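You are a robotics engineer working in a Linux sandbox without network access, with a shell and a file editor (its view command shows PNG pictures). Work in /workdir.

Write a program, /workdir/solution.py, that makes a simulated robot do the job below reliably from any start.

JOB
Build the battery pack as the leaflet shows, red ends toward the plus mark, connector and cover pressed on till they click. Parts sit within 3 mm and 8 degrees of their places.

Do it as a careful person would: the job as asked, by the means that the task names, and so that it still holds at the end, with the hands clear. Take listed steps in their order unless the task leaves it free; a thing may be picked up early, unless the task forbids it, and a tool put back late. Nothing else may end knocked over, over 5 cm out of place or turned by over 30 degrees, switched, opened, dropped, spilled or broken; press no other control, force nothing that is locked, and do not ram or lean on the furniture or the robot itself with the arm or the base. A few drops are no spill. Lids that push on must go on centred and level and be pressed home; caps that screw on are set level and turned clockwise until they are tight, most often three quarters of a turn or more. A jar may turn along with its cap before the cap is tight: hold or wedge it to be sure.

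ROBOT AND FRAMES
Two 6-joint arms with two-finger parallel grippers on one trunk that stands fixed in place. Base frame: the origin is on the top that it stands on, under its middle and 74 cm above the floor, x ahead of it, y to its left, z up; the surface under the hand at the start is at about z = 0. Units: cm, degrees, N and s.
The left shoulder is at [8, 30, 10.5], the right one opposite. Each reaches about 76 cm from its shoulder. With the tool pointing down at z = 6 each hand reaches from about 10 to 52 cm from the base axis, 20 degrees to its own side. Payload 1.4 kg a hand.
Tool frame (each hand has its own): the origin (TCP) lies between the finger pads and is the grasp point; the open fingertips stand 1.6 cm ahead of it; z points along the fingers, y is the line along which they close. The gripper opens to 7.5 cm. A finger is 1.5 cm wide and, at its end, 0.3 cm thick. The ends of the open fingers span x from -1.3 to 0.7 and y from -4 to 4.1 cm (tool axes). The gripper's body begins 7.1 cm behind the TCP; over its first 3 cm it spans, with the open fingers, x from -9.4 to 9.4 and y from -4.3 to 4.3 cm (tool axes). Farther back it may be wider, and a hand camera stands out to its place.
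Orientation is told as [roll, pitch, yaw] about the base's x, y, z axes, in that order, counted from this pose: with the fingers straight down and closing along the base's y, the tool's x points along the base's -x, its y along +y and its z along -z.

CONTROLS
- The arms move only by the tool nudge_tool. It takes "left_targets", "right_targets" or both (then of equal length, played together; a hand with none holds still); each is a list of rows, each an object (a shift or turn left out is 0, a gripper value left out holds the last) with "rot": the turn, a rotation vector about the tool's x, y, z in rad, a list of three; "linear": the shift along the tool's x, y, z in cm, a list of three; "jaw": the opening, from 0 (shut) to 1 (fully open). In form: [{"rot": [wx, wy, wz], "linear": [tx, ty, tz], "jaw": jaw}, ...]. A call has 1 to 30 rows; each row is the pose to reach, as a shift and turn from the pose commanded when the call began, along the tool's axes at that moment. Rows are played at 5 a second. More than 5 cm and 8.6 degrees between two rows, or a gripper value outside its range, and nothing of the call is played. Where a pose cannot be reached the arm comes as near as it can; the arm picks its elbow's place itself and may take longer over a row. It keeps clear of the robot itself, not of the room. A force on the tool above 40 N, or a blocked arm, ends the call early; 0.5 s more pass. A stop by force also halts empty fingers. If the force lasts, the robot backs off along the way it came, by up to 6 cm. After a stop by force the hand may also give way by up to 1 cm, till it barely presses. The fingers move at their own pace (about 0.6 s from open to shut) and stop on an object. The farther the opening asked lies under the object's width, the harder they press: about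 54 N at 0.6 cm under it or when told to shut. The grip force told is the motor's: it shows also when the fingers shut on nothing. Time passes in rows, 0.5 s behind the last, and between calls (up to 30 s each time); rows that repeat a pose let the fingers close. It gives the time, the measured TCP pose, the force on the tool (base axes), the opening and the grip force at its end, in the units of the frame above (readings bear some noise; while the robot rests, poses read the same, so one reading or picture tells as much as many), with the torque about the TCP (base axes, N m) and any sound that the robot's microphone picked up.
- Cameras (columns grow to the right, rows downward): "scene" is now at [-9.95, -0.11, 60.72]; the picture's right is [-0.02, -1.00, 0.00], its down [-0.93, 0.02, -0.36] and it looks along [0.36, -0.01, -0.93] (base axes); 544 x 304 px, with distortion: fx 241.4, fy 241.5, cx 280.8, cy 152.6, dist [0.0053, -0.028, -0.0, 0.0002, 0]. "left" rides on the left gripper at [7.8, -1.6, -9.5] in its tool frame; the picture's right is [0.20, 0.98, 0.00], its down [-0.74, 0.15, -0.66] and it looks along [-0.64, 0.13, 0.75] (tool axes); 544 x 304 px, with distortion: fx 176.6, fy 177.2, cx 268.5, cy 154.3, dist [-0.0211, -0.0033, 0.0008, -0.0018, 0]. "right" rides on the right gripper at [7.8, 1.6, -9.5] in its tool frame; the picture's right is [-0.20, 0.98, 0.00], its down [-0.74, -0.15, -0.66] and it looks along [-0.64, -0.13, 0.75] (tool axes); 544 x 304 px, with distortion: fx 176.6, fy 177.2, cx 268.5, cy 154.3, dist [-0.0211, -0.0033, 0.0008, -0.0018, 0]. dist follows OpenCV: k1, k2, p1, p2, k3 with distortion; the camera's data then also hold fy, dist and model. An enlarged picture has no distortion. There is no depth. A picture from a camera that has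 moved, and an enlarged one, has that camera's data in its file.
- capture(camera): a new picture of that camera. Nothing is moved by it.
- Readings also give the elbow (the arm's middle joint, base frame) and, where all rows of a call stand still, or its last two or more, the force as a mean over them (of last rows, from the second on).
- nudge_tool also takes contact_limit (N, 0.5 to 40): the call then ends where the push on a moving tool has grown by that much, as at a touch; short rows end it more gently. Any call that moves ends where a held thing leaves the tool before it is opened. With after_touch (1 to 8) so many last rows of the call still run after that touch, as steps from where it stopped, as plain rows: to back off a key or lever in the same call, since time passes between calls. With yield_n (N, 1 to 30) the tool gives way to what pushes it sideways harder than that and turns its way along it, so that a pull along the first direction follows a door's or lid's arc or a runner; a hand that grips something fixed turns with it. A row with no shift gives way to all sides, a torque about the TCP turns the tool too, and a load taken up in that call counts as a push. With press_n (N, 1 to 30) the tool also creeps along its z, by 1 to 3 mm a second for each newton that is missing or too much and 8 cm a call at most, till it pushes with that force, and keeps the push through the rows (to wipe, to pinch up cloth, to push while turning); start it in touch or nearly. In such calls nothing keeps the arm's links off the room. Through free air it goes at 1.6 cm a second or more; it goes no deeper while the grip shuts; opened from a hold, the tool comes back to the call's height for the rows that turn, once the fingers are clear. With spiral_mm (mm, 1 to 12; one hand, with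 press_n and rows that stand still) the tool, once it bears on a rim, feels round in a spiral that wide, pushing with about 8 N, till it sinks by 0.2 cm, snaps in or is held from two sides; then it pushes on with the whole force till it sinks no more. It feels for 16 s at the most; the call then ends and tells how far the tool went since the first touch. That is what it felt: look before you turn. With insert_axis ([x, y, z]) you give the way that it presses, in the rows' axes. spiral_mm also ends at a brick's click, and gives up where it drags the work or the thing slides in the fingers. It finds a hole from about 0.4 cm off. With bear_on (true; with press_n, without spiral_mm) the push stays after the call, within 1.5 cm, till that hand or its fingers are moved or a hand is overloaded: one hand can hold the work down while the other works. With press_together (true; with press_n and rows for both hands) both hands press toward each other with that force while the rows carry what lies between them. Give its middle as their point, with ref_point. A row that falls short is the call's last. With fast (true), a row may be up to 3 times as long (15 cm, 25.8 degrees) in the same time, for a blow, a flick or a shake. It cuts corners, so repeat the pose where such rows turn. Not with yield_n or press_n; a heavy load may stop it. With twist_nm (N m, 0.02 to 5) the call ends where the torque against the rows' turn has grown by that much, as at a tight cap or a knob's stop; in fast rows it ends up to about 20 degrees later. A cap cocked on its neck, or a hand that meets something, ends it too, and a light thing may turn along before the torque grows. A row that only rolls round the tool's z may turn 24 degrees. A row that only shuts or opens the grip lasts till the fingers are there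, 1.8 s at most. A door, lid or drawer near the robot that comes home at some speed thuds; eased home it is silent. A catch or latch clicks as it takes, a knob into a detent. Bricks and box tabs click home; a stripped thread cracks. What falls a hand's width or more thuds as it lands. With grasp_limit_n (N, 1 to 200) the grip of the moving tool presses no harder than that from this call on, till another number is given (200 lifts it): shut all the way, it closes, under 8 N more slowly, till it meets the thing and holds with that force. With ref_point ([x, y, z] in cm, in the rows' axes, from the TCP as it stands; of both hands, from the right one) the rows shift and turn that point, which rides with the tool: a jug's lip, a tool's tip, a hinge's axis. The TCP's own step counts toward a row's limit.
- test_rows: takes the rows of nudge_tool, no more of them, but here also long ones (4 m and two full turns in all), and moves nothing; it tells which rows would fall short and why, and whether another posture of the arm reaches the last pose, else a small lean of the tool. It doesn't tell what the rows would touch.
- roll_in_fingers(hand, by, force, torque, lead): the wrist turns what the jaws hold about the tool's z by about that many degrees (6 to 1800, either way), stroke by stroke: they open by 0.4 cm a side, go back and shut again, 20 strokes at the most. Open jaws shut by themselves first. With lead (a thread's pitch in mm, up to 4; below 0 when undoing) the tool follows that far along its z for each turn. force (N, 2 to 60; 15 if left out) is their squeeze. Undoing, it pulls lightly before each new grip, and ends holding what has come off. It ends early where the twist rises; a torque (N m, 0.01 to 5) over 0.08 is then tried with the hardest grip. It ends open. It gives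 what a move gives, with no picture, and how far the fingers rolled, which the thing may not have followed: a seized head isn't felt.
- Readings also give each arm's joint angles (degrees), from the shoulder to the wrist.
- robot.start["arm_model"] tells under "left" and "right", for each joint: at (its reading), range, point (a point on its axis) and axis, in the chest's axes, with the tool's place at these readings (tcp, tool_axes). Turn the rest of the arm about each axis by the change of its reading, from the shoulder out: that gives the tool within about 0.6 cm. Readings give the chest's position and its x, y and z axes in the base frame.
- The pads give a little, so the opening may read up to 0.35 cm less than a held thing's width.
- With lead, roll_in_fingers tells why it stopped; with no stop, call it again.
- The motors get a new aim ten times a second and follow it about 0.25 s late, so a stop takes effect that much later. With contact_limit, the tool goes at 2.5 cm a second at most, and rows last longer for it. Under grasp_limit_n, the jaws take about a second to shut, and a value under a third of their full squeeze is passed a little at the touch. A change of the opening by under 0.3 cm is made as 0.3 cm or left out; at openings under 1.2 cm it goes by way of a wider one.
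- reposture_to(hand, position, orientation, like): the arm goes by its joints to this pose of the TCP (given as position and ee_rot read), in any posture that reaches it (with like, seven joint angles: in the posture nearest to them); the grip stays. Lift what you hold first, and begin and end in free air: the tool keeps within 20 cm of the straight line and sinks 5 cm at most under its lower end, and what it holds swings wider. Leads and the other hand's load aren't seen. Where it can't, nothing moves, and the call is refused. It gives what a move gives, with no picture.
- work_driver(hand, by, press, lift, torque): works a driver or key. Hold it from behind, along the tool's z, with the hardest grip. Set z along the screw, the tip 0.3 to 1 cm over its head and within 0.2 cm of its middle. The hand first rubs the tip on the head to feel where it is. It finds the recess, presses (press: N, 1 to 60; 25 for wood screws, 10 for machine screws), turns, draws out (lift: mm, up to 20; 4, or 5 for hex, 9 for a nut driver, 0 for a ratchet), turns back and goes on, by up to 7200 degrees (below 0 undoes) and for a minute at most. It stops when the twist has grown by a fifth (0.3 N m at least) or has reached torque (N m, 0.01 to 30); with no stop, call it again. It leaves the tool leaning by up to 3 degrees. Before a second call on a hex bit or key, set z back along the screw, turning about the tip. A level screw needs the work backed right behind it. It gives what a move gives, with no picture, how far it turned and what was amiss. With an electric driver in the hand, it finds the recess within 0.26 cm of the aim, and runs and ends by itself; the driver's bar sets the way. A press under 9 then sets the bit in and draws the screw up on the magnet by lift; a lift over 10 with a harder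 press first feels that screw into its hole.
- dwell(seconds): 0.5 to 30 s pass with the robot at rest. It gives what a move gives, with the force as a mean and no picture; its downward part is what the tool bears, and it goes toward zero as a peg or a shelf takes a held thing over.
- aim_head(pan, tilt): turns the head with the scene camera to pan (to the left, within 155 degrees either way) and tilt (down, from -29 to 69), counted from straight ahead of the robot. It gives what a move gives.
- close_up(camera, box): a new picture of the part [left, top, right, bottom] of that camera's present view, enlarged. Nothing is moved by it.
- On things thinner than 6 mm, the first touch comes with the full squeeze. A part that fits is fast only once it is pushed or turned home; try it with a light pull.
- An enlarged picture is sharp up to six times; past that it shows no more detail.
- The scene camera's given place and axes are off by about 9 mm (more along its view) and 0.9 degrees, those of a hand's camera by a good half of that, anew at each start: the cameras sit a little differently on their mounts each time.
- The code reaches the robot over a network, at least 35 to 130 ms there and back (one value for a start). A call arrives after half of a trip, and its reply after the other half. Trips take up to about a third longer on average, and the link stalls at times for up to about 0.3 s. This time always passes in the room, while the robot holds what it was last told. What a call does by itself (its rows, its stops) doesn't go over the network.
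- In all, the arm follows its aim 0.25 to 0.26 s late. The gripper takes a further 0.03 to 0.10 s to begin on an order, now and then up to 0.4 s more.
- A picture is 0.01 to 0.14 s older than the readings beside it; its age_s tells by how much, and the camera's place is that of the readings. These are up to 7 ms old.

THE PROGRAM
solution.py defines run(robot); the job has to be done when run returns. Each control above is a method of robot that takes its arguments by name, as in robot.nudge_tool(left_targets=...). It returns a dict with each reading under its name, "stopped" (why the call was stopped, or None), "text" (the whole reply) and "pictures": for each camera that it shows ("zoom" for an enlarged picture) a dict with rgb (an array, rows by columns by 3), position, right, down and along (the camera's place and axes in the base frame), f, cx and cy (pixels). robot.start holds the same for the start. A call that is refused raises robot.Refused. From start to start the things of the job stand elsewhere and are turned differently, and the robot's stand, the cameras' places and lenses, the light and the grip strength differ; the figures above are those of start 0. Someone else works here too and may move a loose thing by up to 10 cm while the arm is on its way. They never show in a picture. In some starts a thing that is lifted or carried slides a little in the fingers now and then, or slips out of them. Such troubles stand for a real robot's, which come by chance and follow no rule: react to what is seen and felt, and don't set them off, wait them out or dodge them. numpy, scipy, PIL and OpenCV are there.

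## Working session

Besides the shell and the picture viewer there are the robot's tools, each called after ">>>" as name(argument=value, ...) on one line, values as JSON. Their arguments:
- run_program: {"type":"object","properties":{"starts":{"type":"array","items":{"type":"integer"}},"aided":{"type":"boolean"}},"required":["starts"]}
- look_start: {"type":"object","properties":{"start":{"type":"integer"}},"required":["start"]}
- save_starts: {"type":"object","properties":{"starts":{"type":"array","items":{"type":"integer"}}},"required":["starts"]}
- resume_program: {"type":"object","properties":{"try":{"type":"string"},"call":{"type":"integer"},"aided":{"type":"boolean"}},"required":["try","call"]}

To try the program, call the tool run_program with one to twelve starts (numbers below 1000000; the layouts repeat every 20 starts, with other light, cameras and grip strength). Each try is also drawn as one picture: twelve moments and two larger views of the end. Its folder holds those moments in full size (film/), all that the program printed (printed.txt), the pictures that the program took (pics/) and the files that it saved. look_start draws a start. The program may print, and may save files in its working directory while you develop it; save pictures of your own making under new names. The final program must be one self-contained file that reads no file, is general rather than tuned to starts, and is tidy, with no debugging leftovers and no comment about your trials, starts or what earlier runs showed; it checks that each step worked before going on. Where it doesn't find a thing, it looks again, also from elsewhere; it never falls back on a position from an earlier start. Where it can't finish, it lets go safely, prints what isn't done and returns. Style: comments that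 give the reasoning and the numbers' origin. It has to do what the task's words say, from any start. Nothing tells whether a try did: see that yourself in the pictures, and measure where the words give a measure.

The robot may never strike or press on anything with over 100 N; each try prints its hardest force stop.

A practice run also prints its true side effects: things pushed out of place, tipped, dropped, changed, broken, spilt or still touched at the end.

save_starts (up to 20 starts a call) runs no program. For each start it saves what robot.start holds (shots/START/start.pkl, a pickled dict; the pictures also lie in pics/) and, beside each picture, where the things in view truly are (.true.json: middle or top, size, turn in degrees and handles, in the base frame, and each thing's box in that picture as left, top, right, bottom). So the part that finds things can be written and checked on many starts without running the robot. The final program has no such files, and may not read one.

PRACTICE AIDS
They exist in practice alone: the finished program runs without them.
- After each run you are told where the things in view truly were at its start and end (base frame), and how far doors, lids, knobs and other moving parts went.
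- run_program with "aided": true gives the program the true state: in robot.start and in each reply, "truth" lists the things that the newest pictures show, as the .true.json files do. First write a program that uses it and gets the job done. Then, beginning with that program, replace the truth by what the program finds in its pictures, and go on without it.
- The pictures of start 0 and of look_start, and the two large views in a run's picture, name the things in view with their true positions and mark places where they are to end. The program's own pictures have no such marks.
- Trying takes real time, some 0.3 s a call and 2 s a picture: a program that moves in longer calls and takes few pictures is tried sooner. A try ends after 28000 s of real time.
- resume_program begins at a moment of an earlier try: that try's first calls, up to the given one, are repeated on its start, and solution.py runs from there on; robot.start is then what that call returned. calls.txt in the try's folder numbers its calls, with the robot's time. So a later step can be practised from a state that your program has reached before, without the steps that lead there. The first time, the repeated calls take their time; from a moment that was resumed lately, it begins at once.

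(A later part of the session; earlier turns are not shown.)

>>> run_program(starts=[46,66,63,60,72,44,47,49,50,51,53,54], aided=true)

```text
start 46: the program ran to its end; ended at 439 s after 272 calls; force stops 0; side effects: none; picture: runs/041_start46/film.png
truly, at the start (base frame, cm): battery cell middle [25.9, 27.5, 1.5], turned 90.0 degrees; battery cell middle [25.9, 22.9, 1.5], turned 90.0 degrees; battery cell middle [25.9, 18.3, 1.5], turned 90.0 degrees; battery cell middle [25.9, 13.7, 1.5], turned 90.0 degrees; battery cell middle [25.9, 9.1, 1.5], turned 90.0 degrees; battery cell middle [25.9, 4.5, 1.5], turned 90.0 degrees; blue contact plate middle [25.9, -11.9, 1.4], turned -90.0 degrees; white contact plate middle [25.9, -1.5, 1.4], turned -90.0 degrees; white contact plate middle [25.9, -17.1, 1.4], turned -90.0 degrees; red contact plate middle [25.9, -6.7, 1.4], turned -90.0 degrees; protection board middle [42.8, -21.6, 0.9], turned -32.0 degrees; battery connector middle [32.9, -23.0, 0.8], turned -138.0 degrees; battery cover middle [47.7, 19.5, 0.6], turned -81.0 degrees; lid hinge middle [38.9, 41.0, 1.4], turned 0.0 degrees; coin cell middle [31.4, 38.0, 1.0], turned -90.0 degrees; port board middle [31.4, 43.5, 1.3], turned -90.0 degrees
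truly, at the end (base frame, cm): battery cell middle [25.9, 27.5, 1.5], turned 90.0 degrees; battery cell middle [25.9, 22.9, 1.5], turned 90.0 degrees; battery cell middle [25.9, 18.3, 1.5], turned 90.0 degrees; battery cell middle [25.9, 13.7, 1.5], turned 90.0 degrees; battery cell middle [25.9, 9.1, 1.5], turned 90.0 degrees; battery cell middle [25.9, 4.5, 1.5], turned 90.0 degrees; blue contact plate middle [25.9, -11.9, 1.4], turned -90.0 degrees; white contact plate middle [25.9, -1.5, 1.4], turned -90.0 degrees; white contact plate middle [25.9, -17.1, 1.4], turned -90.0 degrees; red contact plate middle [25.9, -6.7, 1.4], turned -90.0 degrees; protection board middle [40.7, 4.9, 2.1], turned 90.0 degrees; battery connector middle [32.9, -23.0, 0.8], turned -138.0 degrees; battery cover middle [47.7, 19.5, 0.6], turned -81.0 degrees; memory stick middle [24.6, 55.0, 1.0], turned -90.0 degrees; memory stick middle [24.6, 44.8, 1.0], turned -90.0 degrees; radio card middle [31.4, 50.0, 1.0], turned -90.0 degrees
Trouble: a pose is out of reach.
Trouble: a pose is out of reach.
Trouble: a pose is out of reach.
Trouble: a pose is out of reach.
Trouble: a pose is out of reach.
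Trouble: a pose is out of reach.
Trouble: a pose is out of reach.
Trouble: a pose is out of reach.
Trouble: a pose is out of reach.
Trouble: a pose is out of reach.
Not done: board, blue plate, white plate, white plate, red plate, cell, cell, cell, cell, cell, cell, connector, cover

start 66: the program ran to its end; ended at 871 s after 641 calls; force stops 0; side effects: none; picture: runs/041_start66/film.png
truly, at the start (base frame, cm): battery cell middle [25.9, 27.5, 1.5], turned 90.0 degrees; battery cell middle [25.9, 22.9, 1.5], turned 90.0 degrees; battery cell middle [25.9, 18.3, 1.5], turned 90.0 degrees; battery cell middle [25.9, 13.7, 1.5], turned 90.0 degrees; battery cell middle [25.9, 9.1, 1.5], turned 90.0 degrees; battery cell middle [25.9, 4.5, 1.5], turned 90.0 degrees; blue contact plate middle [25.9, -11.9, 1.4], turned -90.0 degrees; white contact plate middle [25.9, -1.5, 1.4], turned -90.0 degrees; white contact plate middle [25.9, -17.1, 1.4], turned -90.0 degrees; red contact plate middle [25.9, -6.7, 1.4], turned -90.0 degrees; protection board middle [42.8, -21.6, 0.9], turned -32.0 degrees; battery connector middle [32.9, -23.0, 0.8], turned -138.0 degrees; battery cover middle [47.7, 19.5, 0.6], turned -81.0 degrees; lid hinge middle [38.9, 41.0, 1.4], turned 0.0 degrees; coin cell middle [31.4, 38.0, 1.0], turned -90.0 degrees; port board middle [31.4, 43.5, 1.3], turned -90.0 degrees
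truly, at the end (base frame, cm): battery connector middle [38.3, -7.3, 2.0], turned -91.0 degrees; battery cover middle [38.3, 5.0, 2.8], turned -90.0 degrees; memory stick middle [24.6, 55.0, 1.0], turned -90.0 degrees; memory stick middle [24.6, 44.8, 1.0], turned -90.0 degrees; radio card middle [31.4, 50.0, 1.0], turned -90.0 degrees; processor middle [31.4, 56.8, 1.0], turned 0.0 degrees; port board middle [31.4, 43.5, 1.3], turned -90.0 degrees; coin cell middle [31.4, 38.0, 1.0], turned -90.0 degrees; speaker middle [38.9, 52.3, 1.4], turned -90.0 degrees; speaker middle [38.9, 57.5, 1.4], turned -90.0 degrees; lid hinge middle [38.9, 46.0, 1.4], turned 0.0 degrees; lid hinge middle [38.9, 41.0, 1.4], turned 0.0 degrees; flat battery middle [47.4, 51.0, 1.3], turned -90.0 degrees
Trouble: the cover isn't to be made out in the fingers.
Trouble: the cover doesn't sit in its seat.
The pack is built.

start 63: the program ran to its end; ended at 709 s after 470 calls; force stops 0; side effects: none; picture: runs/041_start63/film.png
truly, at the start (base frame, cm): battery cell middle [25.9, 22.5, 1.5], turned 90.0 degrees; battery cell middle [25.9, 17.9, 1.5], turned 90.0 degrees; battery cell middle [25.9, 13.3, 1.5], turned 90.0 degrees; battery cell middle [25.9, 8.7, 1.5], turned 90.0 degrees; battery cell middle [25.9, 4.1, 1.5], turned 90.0 degrees; battery cell middle [25.9, -0.5, 1.5], turned 90.0 degrees; blue contact plate middle [25.9, -16.9, 1.4], turned -90.0 degrees; white contact plate middle [25.9, -6.5, 1.4], turned -90.0 degrees; white contact plate middle [25.9, -22.1, 1.4], turned -90.0 degrees; red contact plate middle [25.9, -11.7, 1.4], turned -90.0 degrees; protection board middle [36.6, -27.7, 0.9], turned -44.0 degrees; battery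 connector middle [35.3, -18.3, 0.8], turned 131.0 degrees; battery cover middle [47.6, 3.3, 0.6], turned -91.0 degrees; lid hinge middle [38.9, 36.0, 1.4], turned 0.0 degrees; coin cell middle [31.4, 33.0, 1.0], turned -90.0 degrees; lid hinge middle [38.9, 41.0, 1.4], turned 0.0 degrees
truly, at the end (base frame, cm): battery connector middle [38.3, -12.3, 2.0], turned 90.0 degrees; battery cover middle [38.3, 0.0, 2.8], turned -90.0 degrees; memory stick middle [24.6, 50.0, 1.0], turned -90.0 degrees; memory stick middle [24.6, 39.8, 1.0], turned -90.0 degrees; processor middle [31.4, 51.8, 1.0], turned 0.0 degrees; radio card middle [31.4, 45.0, 1.0], turned -90.0 degrees; port board middle [31.4, 38.5, 1.3], turned -90.0 degrees; speaker middle [38.9, 52.5, 1.4], turned -90.0 degrees; speaker middle [38.9, 47.3, 1.4], turned -90.0 degrees; coin cell middle [31.4, 33.0, 1.0], turned -90.0 degrees; lid hinge middle [38.9, 41.0, 1.4], turned 0.0 degrees; lid hinge middle [38.9, 36.0, 1.4], turned 0.0 degrees; flat battery middle [47.4, 46.0, 1.3], turned -90.0 degrees
Trouble: a pose is out of reach.
The pack is built.

start 60: the program ran to its end; ended at 710 s after 475 calls; force stops 0; side effects: none; picture: runs/041_start60/film.png
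truly, at the start (base frame, cm): battery cell middle [15.9, 22.5, 1.5], turned 90.0 degrees; battery cell middle [15.9, 17.9, 1.5], turned 90.0 degrees; battery cell middle [15.9, 13.3, 1.5], turned 90.0 degrees; battery cell middle [15.9, 8.7, 1.5], turned 90.0 degrees; battery cell middle [15.9, 4.1, 1.5], turned 90.0 degrees; battery cell middle [15.4, -2.8, 1.4], turned 92.0 degrees; blue contact plate middle [15.9, -16.9, 1.4], turned -90.0 degrees; white contact plate middle [15.9, -6.5, 1.4], turned -90.0 degrees; white contact plate middle [15.9, -22.1, 1.4], turned -90.0 degrees; red contact plate middle [15.9, -11.7, 1.4], turned -90.0 degrees; protection board middle [0.6, -16.3, 0.9], turned 78.0 degrees; battery connector middle [36.0, -4.7, 0.8], turned -18.0 degrees; battery cover middle [38.2, 11.1, 0.6], turned -87.0 degrees; lid hinge middle [28.9, 36.0, 1.4], turned 0.0 degrees; lid hinge middle [28.9, 41.0, 1.4], turned 0.0 degrees; flat battery middle [37.4, 46.0, 1.3], turned -90.0 degrees
truly, at the end (base frame, cm): battery connector middle [28.3, -12.3, 2.0], turned -91.0 degrees; battery cover middle [28.3, 0.0, 2.8], turned -90.0 degrees; processor middle [21.4, 51.8, 1.0], turned 0.0 degrees; radio card middle [21.4, 45.0, 1.0], turned -90.0 degrees; speaker middle [28.9, 52.5, 1.4], turned -90.0 degrees; memory stick middle [14.6, 39.8, 1.0], turned -90.0 degrees; speaker middle [28.9, 47.3, 1.4], turned -90.0 degrees; port board middle [21.4, 38.5, 1.3], turned -90.0 degrees; lid hinge middle [28.9, 41.0, 1.4], turned 0.0 degrees; coin cell middle [21.4, 33.0, 1.0], turned -90.0 degrees; lid hinge middle [28.9, 36.0, 1.4], turned 0.0 degrees; flat battery middle [37.4, 46.0, 1.3], turned -90.0 degrees; leaflet middle [54.3, 74.0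, 13.3], turned -90.0 degrees
Trouble: the arm was stopped on its way.
Trouble: the hand was stopped on its way down.
The pack is built.

start 72: the program ran to its end; ended at 854 s after 637 calls; force stops 0; side effects: none; picture: runs/041_start72/film.png
truly, at the start (base frame, cm): battery cell middle [20.9, 22.5, 1.5], turned 90.0 degrees; battery cell middle [20.9, 17.9, 1.5], turned 90.0 degrees; battery cell middle [20.9, 13.3, 1.5], turned 90.0 degrees; battery cell middle [20.8, 8.7, 1.5], turned 90.0 degrees; battery cell middle [20.9, 4.1, 1.5], turned 90.0 degrees; battery cell middle [20.9, -0.5, 1.5], turned 90.0 degrees; blue contact plate middle [20.9, -16.9, 1.4], turned -90.0 degrees; white contact plate middle [20.9, -6.5, 1.4], turned -90.0 degrees; white contact plate middle [20.9, -22.1, 1.4], turned -90.0 degrees; red contact plate middle [20.9, -11.7, 1.4], turned -90.0 degrees; protection board middle [33.4, -23.6, 0.9], turned 29.0 degrees; battery connector middle [8.2, 2.0, 0.8], turned 35.0 degrees; battery cover middle [43.9, 9.0, 0.6], turned -90.0 degrees; lid hinge middle [33.9, 36.0, 1.4], turned 0.0 degrees; lid hinge middle [33.9, 41.0, 1.4], turned 0.0 degrees; coin cell middle [26.4, 33.0, 1.0], turned -90.0 degrees
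truly, at the end (base frame, cm): battery connector middle [33.3, -12.3, 2.0], turned -90.0 degrees; battery cover middle [33.3, 0.0, 2.8], turned -90.0 degrees; memory stick middle [19.6, 50.0, 1.0], turned -90.0 degrees; processor middle [26.4, 51.8, 1.0], turned 0.0 degrees; radio card middle [26.4, 45.0, 1.0], turned -90.0 degrees; memory stick middle [19.6, 39.8, 1.0], turned -90.0 degrees; port board middle [26.4, 38.5, 1.3], turned -90.0 degrees; speaker middle [33.9, 52.5, 1.4], turned -90.0 degrees; speaker middle [33.9, 47.3, 1.4], turned -90.0 degrees; lid hinge middle [33.9, 41.0, 1.4], turned 0.0 degrees; coin cell middle [26.4, 33.0, 1.0], turned -90.0 degrees; lid hinge middle [33.9, 36.0, 1.4], turned 0.0 degrees; flat battery middle [42.4, 46.0, 1.3], turned -90.0 degrees
Trouble: the board doesn't go into its seat.
The pack is built.

start 44: the program ran to its end; ended at 876 s after 622 calls; force stops 0; side effects: none; picture: runs/041_start44/film.png
truly, at the start (base frame, cm): battery cell middle [25.9, 22.5, 1.5], turned 90.0 degrees; battery cell middle [25.9, 17.9, 1.5], turned 90.0 degrees; battery cell middle [25.9, 13.3, 1.5], turned 90.0 degrees; battery cell middle [25.9, 8.7, 1.5], turned 90.0 degrees; battery cell middle [25.9, 4.1, 1.5], turned 90.0 degrees; battery cell middle [26.0, -2.7, 1.4], turned 91.0 degrees; blue contact plate middle [25.9, -16.9, 1.4], turned -90.0 degrees; white contact plate middle [25.9, -6.5, 1.4], turned -90.0 degrees; white contact plate middle [25.9, -22.1, 1.4], turned -90.0 degrees; red contact plate middle [25.9, -11.7, 1.4], turned -90.0 degrees; protection board middle [30.1, -30.4, 0.9], turned -137.0 degrees; battery connector middle [43.8, -20.3, 0.8], turned 152.0 degrees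; battery cover middle [47.7, 15.3, 0.6], turned -85.0 degrees; lid hinge middle [38.9, 36.0, 1.4], turned 0.0 degrees; coin cell middle [31.4, 33.0, 1.0], turned -90.0 degrees; lid hinge middle [38.9, 41.0, 1.4], turned 0.0 degrees
truly, at the end (base frame, cm): battery cell middle [36.7, 7.0, 2.1], turned 0.0 degrees; battery cell middle [39.1, -7.1, 2.1], turned -180.0 degrees; battery cell middle [39.0, -0.1, 2.1], turned 180.0 degrees; battery cell middle [39.1, 7.1, 2.1], turned 0.0 degrees; battery cell middle [36.8, 0.0, 2.1], turned 0.0 degrees; battery cell middle [36.8, -7.2, 2.1], turned 180.0 degrees; blue contact plate middle [37.9, 10.6, 2.1], turned 90.0 degrees; white contact plate middle [37.9, 3.5, 2.1], turned -89.0 degrees; protection board middle [40.6, 0.0, 2.1], turned -90.0 degrees; battery connector middle [38.3, -12.3, 2.0], turned 90.0 degrees; battery cover middle [52.6, 10.4, 0.6], turned -92.0 degrees; memory stick middle [24.6, 50.0, 1.0], turned -90.0 degrees; memory stick middle [24.6, 39.8, 1.0], turned -90.0 degrees; processor middle [31.4, 51.8, 1.0], turned 0.0 degrees; radio card middle [31.4, 45.0, 1.0], turned -90.0 degrees; port board middle [31.4, 38.5, 1.3], turned -90.0 degrees
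Trouble: the fingers didn't close on the cover.
Trouble: no grasp brings the cover to its seat.
Trouble: no grasp brings the cover to its seat.
Trouble: no grasp brings the cover to its seat.
Trouble: no grasp brings the cover to its seat.
Trouble: no grasp brings the cover to its seat.
Trouble: no grasp brings the cover to its seat.
Trouble: no grasp brings the cover to its seat.
Trouble: no grasp brings the cover to its seat.
Trouble: no grasp brings the cover to its seat.
Not done: cover

start 47: the program ran to its end; ended at 835 s after 622 calls; force stops 0; side effects: none; picture: runs/041_start47/film.png
truly, at the start (base frame, cm): battery cell middle [25.9, 12.5, 1.5], turned 90.0 degrees; battery cell middle [25.9, 7.9, 1.5], turned 90.0 degrees; battery cell middle [25.9, 3.3, 1.5], turned 90.0 degrees; battery cell middle [25.9, -1.3, 1.5], turned 90.0 degrees; battery cell middle [25.9, -5.9, 1.5], turned 90.0 degrees; battery cell middle [25.9, -10.5, 1.5], turned 90.0 degrees; blue contact plate middle [25.9, -26.9, 1.4], turned -90.0 degrees; white contact plate middle [25.9, -16.5, 1.4], turned -90.0 degrees; white contact plate middle [25.9, -32.1, 1.4], turned -90.0 degrees; red contact plate middle [25.9, -21.7, 1.4], turned -90.0 degrees; protection board middle [40.0, -38.7, 0.9], turned 41.0 degrees; battery connector middle [17.6, -11.9, 0.8], turned -51.0 degrees; battery cover middle [46.9, 5.7, 0.6], turned -80.0 degrees; lid hinge middle [38.9, 31.0, 1.4], turned 0.0 degrees; lid hinge middle [38.9, 26.0, 1.4], turned 0.0 degrees; speaker middle [38.9, 37.3, 1.4], turned -90.0 degrees
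truly, at the end (base frame, cm): battery connector middle [38.3, -22.3, 2.0], turned -90.0 degrees; battery cover middle [38.2, -10.0, 2.9], turned -90.0 degrees; memory stick middle [24.6, 40.0, 1.0], turned -90.0 degrees; processor middle [31.4, 41.8, 1.0], turned 0.0 degrees; radio card middle [31.4, 35.0, 1.0], turned -90.0 degrees; memory stick middle [24.6, 29.8, 1.0], turned -90.0 degrees; speaker middle [38.9, 42.5, 1.4], turned -90.0 degrees; speaker middle [38.9, 37.3, 1.4], turned -90.0 degrees; port board middle [31.4, 28.5, 1.3], turned -90.0 degrees; lid hinge middle [38.9, 31.0, 1.4], turned 0.0 degrees; coin cell middle [31.4, 23.0, 1.0], turned -90.0 degrees; lid hinge middle [38.9, 26.0, 1.4], turned 0.0 degrees; flat battery middle [47.4, 36.0, 1.3], turned -90.0 degrees
Trouble: a pose is out of reach.
Trouble: a pose is out of reach.
Trouble: a pose is out of reach.
Trouble: a pose is out of reach.
Trouble: a pose is out of reach.
Trouble: a pose is out of reach.
Trouble: a pose is out of reach.
Trouble: a pose is out of reach.
Trouble: a pose is out of reach.
Trouble: a pose is out of reach.
Not done: cover

start 49: the program ran to its end; ended at 717 s after 493 calls; force stops 0; side effects: none; picture: runs/041_start49/film.png
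truly, at the start (base frame, cm): battery cell middle [25.9, 22.5, 1.5], turned 90.0 degrees; battery cell middle [25.9, 17.9, 1.5], turned 90.0 degrees; battery cell middle [25.9, 13.3, 1.5], turned 90.0 degrees; battery cell middle [25.9, 8.7, 1.5], turned 90.0 degrees; battery cell middle [25.9, 4.1, 1.5], turned 90.0 degrees; battery cell middle [26.1, -2.3, 1.4], turned 95.0 degrees; blue contact plate middle [25.9, -16.9, 1.4], turned -90.0 degrees; white contact plate middle [25.9, -6.5, 1.4], turned -90.0 degrees; white contact plate middle [25.9, -22.1, 1.4], turned -90.0 degrees; red contact plate middle [25.9, -11.7, 1.4], turned -90.0 degrees; protection board middle [31.4, -34.9, 0.9], turned -164.0 degrees; battery connector middle [22.3, -29.6, 0.8], turned 121.0 degrees; battery cover middle [48.5, 12.8, 0.6], turned -85.0 degrees; lid hinge middle [38.9, 36.0, 1.4], turned 0.0 degrees; coin cell middle [31.4, 33.0, 1.0], turned -90.0 degrees; lid hinge middle [38.9, 41.0, 1.4], turned 0.0 degrees
truly, at the end (base frame, cm): battery connector middle [38.3, -12.3, 2.0], turned 89.0 degrees; battery cover middle [38.3, 0.0, 2.8], turned -90.0 degrees; memory stick middle [24.6, 50.0, 1.0], turned -90.0 degrees; memory stick middle [24.6, 39.8, 1.0], turned -90.0 degrees; processor middle [31.4, 51.8, 1.0], turned 0.0 degrees; radio card middle [31.4, 45.0, 1.0], turned -90.0 degrees; port board middle [31.4, 38.5, 1.3], turned -90.0 degrees; speaker middle [38.9, 52.5, 1.4], turned -90.0 degrees; speaker middle [38.9, 47.3, 1.4], turned -90.0 degrees; coin cell middle [31.4, 33.0, 1.0], turned -90.0 degrees; lid hinge middle [38.9, 41.0, 1.4], turned 0.0 degrees; lid hinge middle [38.9, 36.0, 1.4], turned 0.0 degrees; flat battery middle [47.4,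 46.0, 1.3], turned -90.0 degrees
The pack is built.

start 50: the program ran to its end; ended at 680 s after 446 calls; force stops 0; side effects: none; picture: runs/041_start50/film.png
truly, at the start (base frame, cm): battery cell middle [20.9, 17.5, 1.5], turned 90.0 degrees; battery cell middle [20.9, 12.9, 1.5], turned 90.0 degrees; battery cell middle [21.3, 8.3, 1.5], turned 90.0 degrees; battery cell middle [20.9, 3.7, 1.5], turned 90.0 degrees; battery cell middle [20.9, -0.9, 1.5], turned 90.0 degrees; battery cell middle [20.9, -5.5, 1.5], turned 90.0 degrees; blue contact plate middle [20.9, -21.9, 1.4], turned -90.0 degrees; white contact plate middle [20.9, -11.5, 1.4], turned -90.0 degrees; white contact plate middle [20.9, -27.1, 1.4], turned -90.0 degrees; red contact plate middle [20.9, -16.7, 1.4], turned -90.0 degrees; protection board middle [34.1, -25.4, 0.9], turned 1.0 degrees; battery connector middle [26.9, -33.5, 0.8], turned -146.0 degrees; battery cover middle [42.2, 6.8, 0.6], turned -86.0 degrees; lid hinge middle [33.9, 31.0, 1.4], turned 0.0 degrees; lid hinge middle [33.9, 36.0, 1.4], turned 0.0 degrees; flat battery middle [42.4, 41.0, 1.3], turned -90.0 degrees
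truly, at the end (base frame, cm): battery connector middle [33.3, -17.3, 2.0], turned -90.0 degrees; battery cover middle [33.3, -5.0, 2.8], turned -90.0 degrees; memory stick middle [19.6, 45.0, 1.0], turned -90.0 degrees; processor middle [26.4, 46.8, 1.0], turned 0.0 degrees; radio card middle [26.4, 40.0, 1.0], turned -90.0 degrees; memory stick middle [19.6, 34.8, 1.0], turned -90.0 degrees; speaker middle [33.9, 47.5, 1.4], turned -90.0 degrees; speaker middle [33.9, 42.3, 1.4], turned -90.0 degrees; port board middle [26.4, 33.5, 1.3], turned -90.0 degrees; lid hinge middle [33.9, 36.0, 1.4], turned 0.0 degrees; coin cell middle [26.4, 28.0, 1.0], turned -90.0 degrees; lid hinge middle [33.9, 31.0, 1.4], turned 0.0 degrees; flat battery middle [42.4, 41.0, 1.3], turned -90.0 degrees; leaflet middle [59.3, 69.0, 13.3], turned -90.0 degrees
The pack is built.

start 51: the program ran to its end; ended at 702 s after 475 calls; force stops 0; side effects: none; picture: runs/041_start51/film.png
truly, at the start (base frame, cm): battery cell middle [20.9, 22.5, 1.5], turned 90.0 degrees; battery cell middle [20.9, 17.9, 1.5], turned 90.0 degrees; battery cell middle [20.9, 13.3, 1.5], turned 90.0 degrees; battery cell middle [20.9, 8.7, 1.5], turned 90.0 degrees; battery cell middle [20.9, 4.1, 1.5], turned 90.0 degrees; battery cell middle [20.9, -0.5, 1.5], turned 90.0 degrees; blue contact plate middle [20.9, -16.9, 1.4], turned -90.0 degrees; white contact plate middle [20.9, -6.5, 1.4], turned -90.0 degrees; white contact plate middle [20.9, -22.1, 1.4], turned -90.0 degrees; red contact plate middle [20.9, -11.7, 1.4], turned -90.0 degrees; protection board middle [36.1, -25.2, 0.9], turned -128.0 degrees; battery connector middle [27.6, -33.5, 0.8], turned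 -140.0 degrees; battery cover middle [42.9, 9.9, 0.6], turned -93.0 degrees; lid hinge middle [33.9, 36.0, 1.4], turned 0.0 degrees; lid hinge middle [33.9, 41.0, 1.4], turned 0.0 degrees; coin cell middle [26.4, 33.0, 1.0], turned -90.0 degrees
truly, at the end (base frame, cm): battery connector middle [33.3, -12.3, 2.0], turned -90.0 degrees; battery cover middle [33.3, 0.0, 2.8], turned -90.0 degrees; memory stick middle [19.6, 50.0, 1.0], turned -90.0 degrees; processor middle [26.4, 51.8, 1.0], turned 0.0 degrees; radio card middle [26.4, 45.0, 1.0], turned -90.0 degrees; memory stick middle [19.6, 39.8, 1.0], turned -90.0 degrees; port board middle [26.4, 38.5, 1.3], turned -90.0 degrees; speaker middle [33.9, 52.5, 1.4], turned -90.0 degrees; speaker middle [33.9, 47.3, 1.4], turned -90.0 degrees; lid hinge middle [33.9, 41.0, 1.4], turned 0.0 degrees; coin cell middle [26.4, 33.0, 1.0], turned -90.0 degrees; lid hinge middle [33.9, 36.0, 1.4], turned 0.0 degrees; flat battery middle [42.4, 46.0, 1.3], turned -90.0 degrees
The pack is built.

start 53: the program ran to its end; ended at 692 s after 440 calls; force stops 0; side effects: none; picture: runs/041_start53/film.png
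truly, at the start (base frame, cm): battery cell middle [25.9, 27.5, 1.5], turned 90.0 degrees; battery cell middle [25.9, 22.9, 1.5], turned 90.0 degrees; battery cell middle [25.9, 18.3, 1.5], turned 90.0 degrees; battery cell middle [25.9, 13.7, 1.5], turned 90.0 degrees; battery cell middle [25.9, 9.1, 1.5], turned 90.0 degrees; battery cell middle [25.6, 2.6, 1.4], turned 86.0 degrees; blue contact plate middle [25.9, -11.9, 1.4], turned -90.0 degrees; white contact plate middle [25.9, -17.1, 1.4], turned -90.0 degrees; red contact plate middle [25.9, -6.7, 1.4], turned -90.0 degrees; protection board middle [36.4, -21.8, 0.9], turned -100.0 degrees; battery connector middle [26.9, -28.6, 0.8], turned 124.0 degrees; battery cover middle [48.3, 15.2, 0.6], turned -89.0 degrees; lid hinge middle [38.9, 41.0, 1.4], turned 0.0 degrees; coin cell middle [31.4, 38.0, 1.0], turned -90.0 degrees; port board middle [31.4, 43.5, 1.3], turned -90.0 degrees; lid hinge middle [38.9, 46.0, 1.4], turned 0.0 degrees
truly, at the end (base frame, cm): battery cell middle [36.8, 5.0, 2.1], turned 0.0 degrees; battery connector middle [38.3, -7.3, 2.0], turned 89.0 degrees; battery cover middle [38.3, 5.0, 2.8], turned -90.0 degrees; memory stick middle [24.6, 55.0, 1.0], turned -90.0 degrees; memory stick middle [24.6, 44.8, 1.0], turned -90.0 degrees; radio card middle [31.4, 50.0, 1.0], turned -90.0 degrees; processor middle [31.4, 56.8, 1.0], turned 0.0 degrees; port board middle [31.4, 43.5, 1.3], turned -90.0 degrees; coin cell middle [31.4, 38.0, 1.0], turned -90.0 degrees; speaker middle [38.9, 52.3, 1.4], turned -90.0 degrees; lid hinge middle [38.9, 46.0, 1.4], turned 0.0 degrees; speaker middle [38.9, 57.5, 1.4], turned -90.0 degrees; lid hinge middle [38.9, 41.0, 1.4],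 turned 0.0 degrees; flat battery middle [47.4, 51.0, 1.3], turned -90.0 degrees
The pack is built.

start 54: the program ran to its end; ended at 648 s after 453 calls; force stops 0; side effects: none; picture: runs/041_start54/film.png
truly, at the start (base frame, cm): battery cell middle [20.9, 17.5, 1.5], turned 90.0 degrees; battery cell middle [20.9, 12.9, 1.5], turned 90.0 degrees; battery cell middle [20.9, 8.3, 1.5], turned 90.0 degrees; battery cell middle [20.9, 3.7, 1.5], turned 90.0 degrees; battery cell middle [20.9, -0.9, 1.5], turned 90.0 degrees; battery cell middle [20.9, -5.5, 1.5], turned 90.0 degrees; blue contact plate middle [20.9, -21.9, 1.4], turned -90.0 degrees; white contact plate middle [20.9, -11.5, 1.4], turned -90.0 degrees; white contact plate middle [20.9, -27.1, 1.4], turned -90.0 degrees; red contact plate middle [20.9, -16.7, 1.4], turned -90.0 degrees; protection board middle [23.0, -37.6, 0.9], turned 90.0 degrees; battery connector middle [33.6, -24.5, 0.8], turned 101.0 degrees; battery cover middle [41.2, 12.6, 0.6], turned -90.0 degrees; lid hinge middle [33.9, 31.0, 1.4], turned 0.0 degrees; lid hinge middle [33.9, 36.0, 1.4], turned 0.0 degrees; flat battery middle [42.4, 41.0, 1.3], turned -90.0 degrees
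truly, at the end (base frame, cm): battery connector middle [33.3, -17.3, 2.0], turned 89.0 degrees; battery cover middle [33.3, -5.0, 2.8], turned -90.0 degrees; memory stick middle [19.6, 45.0, 1.0], turned -90.0 degrees; processor middle [26.4, 46.8, 1.0], turned 0.0 degrees; radio card middle [26.4, 40.0, 1.0], turned -90.0 degrees; memory stick middle [19.6, 34.8, 1.0], turned -90.0 degrees; speaker middle [33.9, 47.5, 1.4], turned -90.0 degrees; speaker middle [33.9, 42.3, 1.4], turned -90.0 degrees; port board middle [26.4, 33.5, 1.3], turned -90.0 degrees; lid hinge middle [33.9, 36.0, 1.4], turned 0.0 degrees; coin cell middle [26.4, 28.0, 1.0], turned -90.0 degrees; lid hinge middle [33.9, 31.0, 1.4], turned 0.0 degrees; flat battery middle [42.4, 41.0, 1.3], turned -90.0 degrees
The pack is built.
```

```bash
cd /workdir; for s in 46 47 63 60; do echo == $s; grep -v "identify\|survey" runs/041_start$s/notes.txt | grep -B7 -m2 TROUBLE | cut -c1-200; done
```

```text
== 46
[106]    miss [0.23 0.27 0.4 ]
[112] left [ 0.04 -0.09  0.06  0.22 -0.5  -0.08] 0 0
[113]    gap 1.25 -> 1.29 0.0
[116]    fit117 fitted jig q0.76 n1474 [-0.03  0.08  0.06 -0.12 -0.1  -0.02  0.01]
[116]    fit118 fitted jig q0.76 n1498 [ 0.    0.    0.   -0.01  0.01 -0.    0.01]
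[116]    fit119 looks_seated board q0.33 n96 [ 0.01  0.   -0.49  0.    5.65  0.    0.03]
[116] seated board [-0.    0.01 -0.49 -5.65  0.    0.  ] 0.33
[116] TROUBLE a pose is out of reach
[133]    fit190 fitted jig q0.76 n1466 [ 0.05 -0.07 -0.08  0.1   0.05 -0.03  0.01]
[133]    fit191 fitted jig q0.77 n1502 [ 0.01  0.   -0.01  0.    0.02  0.01  0.02]
[133]    fit192 looks_seated board q0.30 n99 [ 0.06  0.   -0.47  0.    5.49 -0.    0.03]
[133] seated board [-0.    0.06 -0.47 -5.49  0.   -0.  ] 0.3
[133] TROUBLE a pose is out of reach
== 47
[433]    miss [0.14 0.11 0.05]
[441] left [-0.06 -0.08  0.21 -0.36 -0.29 -0.11] 0 0
[442]    gap 6.69 -> 6.72 0.2
[446]    fit275 fitted jig q0.93 n140 [ 0.05  0.1   0.01 -0.09  0.03  0.02  0.  ]
[446]    fit276 fitted jig q0.93 n143 [ 0.    0.   -0.    0.    0.01  0.    0.  ]
[446]    fit277 looks_seated cover q0.82 n307 [ 0.18 -0.01  0.09  0.   -0.06 -0.11  0.01]
[446] seated cover [-0.01 -0.18  0.09 -0.06 -0.   -0.11] 0.82
[446] TROUBLE a pose is out of reach
[466]    fit278 fitted jig q0.95 n142 [ 0.06  0.07  0.03  0.02 -0.06  0.1   0.  ]
[466]    fit279 fitted jig q0.95 n145 [ 0.  0.  0. -0.  0. -0.  0.]
[466]    fit280 looks_seated cover q0.83 n303 [ 0.19 -0.01  0.08  0.   -0.05 -0.12  0.01]
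[466] seated cover [-0.01 -0.19  0.08 -0.05 -0.   -0.12] 0.83
[466] TROUBLE a pose is out of reach
== 63
[88]    fit109 fitted jig q0.74 n1497 [ 0.06 -0.02  0.03  0.03 -0.09 -0.21  0.01]
[88]    fit110 fitted jig q0.75 n1539 [ 0.   -0.    0.   -0.01  0.01 -0.    0.01]
[88]    fit111 looks_seated board q0.77 n137 [ 0.07  0.   -0.03  0.01 -0.04 -0.01  0.02]
[88] seated board [-0.    0.07 -0.03  0.04  0.01 -0.01] 0.77
[88] plan left blue plate [-12.43 -16.86   1.4 ] grasp [-0.95  0.    1.74] [ 0.42 -0.   -0.91] seat [-0.36 10.65  2.1 ]
[88] pick left blue plate t=205
[92]    sighted [0.48, 0.49] [ 0.49 -0.31  0.   -0.01  0.14  0.17]
[92] TROUBLE a pose is out of reach
== 60
[50]    fit83 fitted jig q0.83 n1116 [-0.   -0.   -0.    0.04 -0.02 -0.    0.01]
[54]    fit84 fitted jig q0.79 n1063 [-0.06  0.03 -0.07  0.25  0.06 -0.02  0.  ]
[54]    fit85 fitted jig q0.78 n1091 [ 0. -0.  0.  0.  0. -0.  0.]
[54]    touch -0.13
[56] plan right board [-27.56 -16.34   0.9 ] grasp [ 1.88 -0.    1.8 ] [ 0.14 -0.   -0.99] seat [2.4 0.  2.1]
[56] pick right board t=143
[58]    ! nudge_tool right hand out of reach, approached as far as the arm can: row 6 (row 6: the arm would meet the robot's body; short by 0.9 cm and 1.0 degrees)
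[58] TROUBLE the arm was stopped on its way
--
[312]    fit267 fitted jig q0.61 n901 [ 0.01  0.01 -0.01  0.   -0.01 -0.04  0.01]
[312]    fit268 looks_seated cell q0.57 n58 [ 0.06  0.   -0.11 -0.    0.22 -0.   -0.  ]
[312] seated cell [ 0.   -0.06 -0.11  0.22  0.   -0.  ] 0.57
[312] plan left cell [-12.44  17.76   1.41] grasp [-0.3   0.    1.29] [ 0.  0. -1.] seat [0.73 7.1  2.1 ]
[312] pick left cell t=521
[316]    sighted [0.58, 0.59] [ 0.11 -0.08 -0.   -0.   -0.18 -0.18]
[319]    ! nudge_tool left hand out of reach, approached as far as the arm can: row 8 (row 8: the arm would meet the robot's body; short by 0.4 cm and 0.0 degrees)
[320] TROUBLE the hand was stopped on its way down
```

View /workdir/runs/041_start44/film.png

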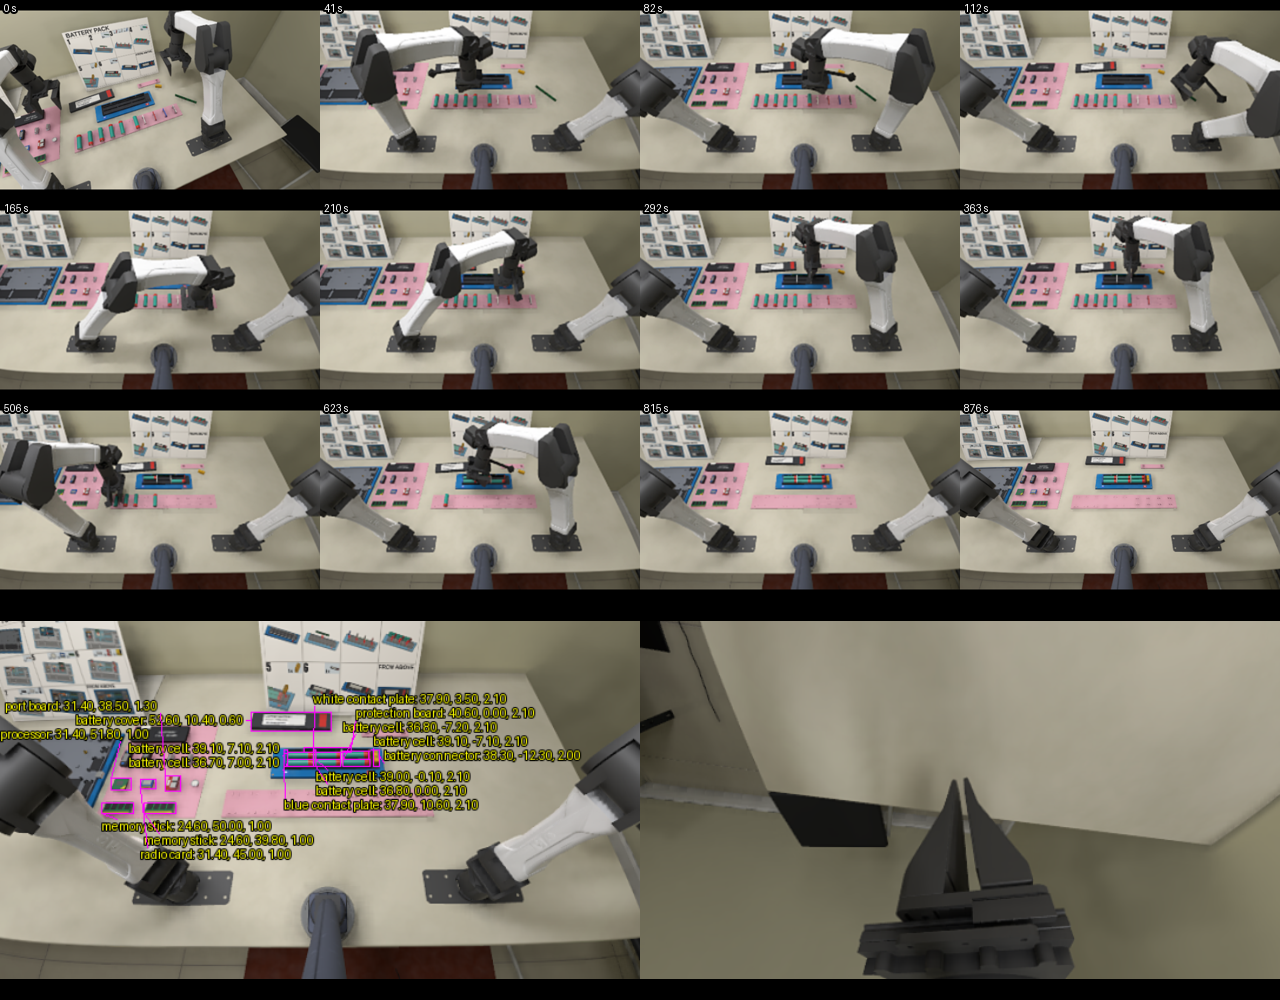

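```bash
cd /workdir; awk '/plan .* cover/{c=1} c' runs/041_start44/notes.txt | grep -v "identify\|survey" | cut -c1-170 | head -8; n=$(grep -m1 "plan .* cover" runs/041_start44/notes.txt | sed 's/\[\([0-9]*\)\].*/\1/'); python3 dev/hist.py 041_start44 cover $((n-3)) $((n+22)) | uniq -f2 | cut -c1-150; echo == 66;  awk '/plan .* cover/{c=1} c' runs/041_start66/notes.txt | grep -v "identify\|survey\|fitted\|press" | cut -c1-170 | head -60
```

```text
[486] plan left cover [ 9.38 15.34  0.65] grasp [-0.52  0.    1.37] [ 0.14 -0.   -0.99] seat [0.  0.  2.7]
[486] pick left cover t=748
[490]    sighted [1.0, 1.0] [-0.05 -0.09 -0.21  0.71  0.06  0.28]
[501]    gap 0 -> 0.0 45.5
[502]    gap 7.2 -> 7.17 0.1
[502] TROUBLE the fingers didn't close on the cover
[516] TROUBLE no grasp brings the cover to its seat
[529] TROUBLE no grasp brings the cover to its seat
483 nudge true [  9.45  15.30   0.60] turn None tilt 0
492 nudge true [ 11.95  10.40   0.60] turn None tilt 0
501 nudge true [ 12.55  10.30   0.60] turn None tilt 0
502 nudge true [ 14.35  10.40   0.60] turn None tilt 0
== 66
[507] plan left cover [ 9.64 14.52  0.51] grasp [-0.3   0.    1.35] [ 0.  0. -1.] seat [0.  0.  2.7]
[507] pick left cover t=753
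[511]    sighted [1.0, 1.0] [-0.17  0.07  0.05  1.01  0.15  0.25]
[516]    gap 0 -> 5.83 50.9
[517]    load q0.96 [-0.03  0.   -0.   -0.01 -0.    0.1 ]
[518]    ! nudge_tool stopped in row 5 (left hand): the held thing left the tool; the commanded pose is now the measured one
[519] place left cover t=769
[521]    load q0.09 [ 0.09 -0.   -0.    0.   -0.    0.03]
[521] TROUBLE the cover isn't to be made out in the fingers
[535] plan left cover [10.22 14.5   0.5 ] grasp [-4.3   0.    1.35] [ 0.  0. -1.] seat [0.  0.  2.7]
[535] pick left cover t=783
[538]    sighted [1.0, 1.0] [-0.22  0.09 -0.06  0.92  0.13  0.29]
[543]    gap 0 -> 5.83 50.9
[544]    load q0.97 [-0.    0.02  0.    0.    0.02  0.05]
[545] place left cover t=797
[547]    load q0.83 [-0.01 -0.    0.   -0.    0.01  0.01]
[547]    miss [0.13 0.06 0.86]
[549]    load q0.92 [ 0.01  0.   -0.   -0.   -0.01  0.  ]
[549]    miss [0.04 0.13 0.34]
[555] left [ 0.16 -0.17  0.15 -0.9  -0.68  0.04] 0 0
[556]    gap 6.69 -> 6.72 0.1
[560]    fit312 looks_seated cover q0.54 n356 [-0.15  0.03  0.73 -0.02 -1.42 -0.11 -0.04]
[560] seated cover [ 0.03  0.15  0.73 -1.42  0.02 -0.11] 0.54
[565]    felt 0.57
[570]    gap 0 -> 5.83 50.9
[570] TROUBLE the cover doesn't sit in its seat
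[571] set_down left t=825
[577]    gap 7.2 -> 7.22 0.1
[592] plan right cover [-25.92  -9.54   0.48] grasp [0.52 0.   1.37] [-0.14  0.   -0.99] seat [0.  0.  2.7]
[592] pick right cover t=849
[596]    sighted [0.93, 0.93] [-0.04  0.17  0.27  1.    0.01  0.37]
[606]    gap 0 -> 5.83 51.1
[607]    load q0.90 [-0.07  0.01  0.01 -0.01  0.04 -0.04]
[608] place right cover t=864
[610]    load q0.71 [-0.09 -0.02 -0.01  0.01 -0.03  0.09]
[610]    miss [0.2  0.27 0.93]
[613]    load q0.65 [ 0.   -0.01 -0.01  0.01 -0.01  0.04]
[613]    miss [0.06 0.   0.12]
[621] left [ 0.01 -0.09  0.51  0.5  -0.61 -0.29] 0 0
[622]    gap 6.69 -> 6.7 0.1
[626]    fit325 looks_seated cover q1.00 n310 [-0.19 -0.02  0.09  0.    0.11 -0.28  0.01]
[626] seated cover [-0.02  0.19  0.09  0.11 -0.   -0.28] 1.0
[636]    ! nudge_tool heard: snap
[641] end t=897
```

```bash
cd /workdir; awk '/plan .* board/{c=1} /plan .* blue/{c=0} c' runs/041_start72/notes.txt | grep -v "identify\|survey\|fitted" | cut -c1-150 | grep -v " miss " | head -60
```

```text
[57] plan right board [  0.17 -23.73   0.9 ] grasp [-0.3   0.    1.78] [ 0.  0. -1.] seat [2.4 0.  2.1]
[57] pick right board t=139
[59]    sighted [0.62, 0.62] [-0.21 -0.01 -0.   -0.31  0.57 -0.17]
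[64]    sound -0.27
[67]    gap 0 -> 0.38 59.5
[68]    load q0.49 [-0.07 -0.1   0.   -0.   -0.   -0.25]
[69] place right board t=152
[71]    load q0.20 [-0.03  0.   -0.   -0.   -0.   -0.01]
[74]    load q0.30 [-0.03  0.   -0.   -0.    0.    0.01]
[82] left [ 0.05 -0.18  0.76  0.51 -0.77  0.05] 0 0
[84]    load q0.23 [ 0.61  0.01 -0.   -0.01 -0.01 -0.04]
[87]    load q0.27 [ 0.31  0.01 -0.   -0.01 -0.01 -0.05]
[96] left [ 0.06 -0.19  0.87  0.09 -1.46  0.2 ] 0 0
[98]    load q0.25 [-0.22  0.01 -0.   -0.01 -0.01 -0.03]
[108] left [ 0.02 -0.27  0.93  0.09 -1.21  0.12] -0.14 0
[110]    load q0.35 [ 0.19  0.01 -0.   -0.01 -0.01 -0.03]
[118] left [-0.03 -0.22  0.87  0.26 -0.9   0.15] 0.14 0
[120]    load q0.29 [ 0.19  0.01 -0.   -0.   -0.   -0.01]
[127] left [-0.09 -0.2   0.93  0.46 -0.73 -0.2 ] 0 0.16
[129]    load q0.40 [-0.32  0.01 -0.   -0.   -0.   -0.  ]
[134] left [ 0.1  -0.21  0.88  0.02 -0.66  0.16] 0 -0.16
[136]    load q0.32 [-0.09  0.01 -0.    0.   -0.   -0.  ]
[146] left [ 0.1  -0.36  0.88  0.21 -1.02  0.  ] -0.28 0
[148]    load q0.40 [ 0.  0. -0.  0.  0.  0.]
[151]    load q0.32 [ 0.01  0.   -0.    0.    0.    0.01]
[155] left [ 0.03  0.24  0.89  0.04 -1.46  0.15] 0.28 0
[157]    load q0.37 [ 0.18 -0.    0.   -0.    0.    0.02]
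[161]    load q0.40 [ 0.85  0.   -0.    0.   -0.   -0.01]
[164]    load q0.42 [ 0.33  0.   -0.    0.   -0.   -0.  ]
[170] left [-0.08 -0.29  0.95  1.06 -1.09  0.31] -0.14 0.16
[172]    load q0.43 [ 0.25  0.   -0.    0.    0.    0.  ]
[182] left [ 0.1  -0.05  0.9   0.36 -1.3  -0.2 ] 0.14 -0.16
[184]    load q0.37 [ 0.03 -0.    0.    0.    0.    0.02]
[194] left [ 0.2  -0.38  0.92  0.23 -0.94  0.23] -0.14 -0.16
[196]    load q0.37 [-0.01  0.   -0.    0.    0.    0.01]
[206] left [-0.2   0.14  0.91  0.23 -1.1  -0.  ] 0.14 0.16
[207] TROUBLE the board doesn't go into its seat
[209] set_down right t=314
[215]    gap 2.73 -> 2.7 0.0
[228] plan right board [ -7.51 -31.92   0.9 ] grasp [-3.98  0.    1.8 ] [-0.14  0.   -0.99] seat [2.4 0.  2.1]
[228] pick right board t=358
[230]    sighted [0.71, 0.73] [ 0.08 -0.37 -0.    0.37  0.39 -0.22]
[235]    sound -0.22
[238]    gap 0 -> 0.38 60.3
[239]    load q0.72 [-0.08  0.    0.   -0.02 -0.   -0.33]
[240] place right board t=375
[242]    load q0.55 [ 0.01 -0.    0.    0.    0.    0.01]
[245]    load q0.53 [ 0.01 -0.    0.    0.    0.01  0.03]
[248] left [ 0.11 -0.18  0.13  0.17 -0.82 -0.09] 0 0
[249]    gap 1.25 -> 1.28 0.0
[252]    fit213 looks_seated board q0.71 n173 [ 0.05 -0.    0.03 -0.02 -0.35 -0.01  0.  ]
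[252] seated board [-0.   -0.05  0.03 -0.35  0.02 -0.01] 0.71
```

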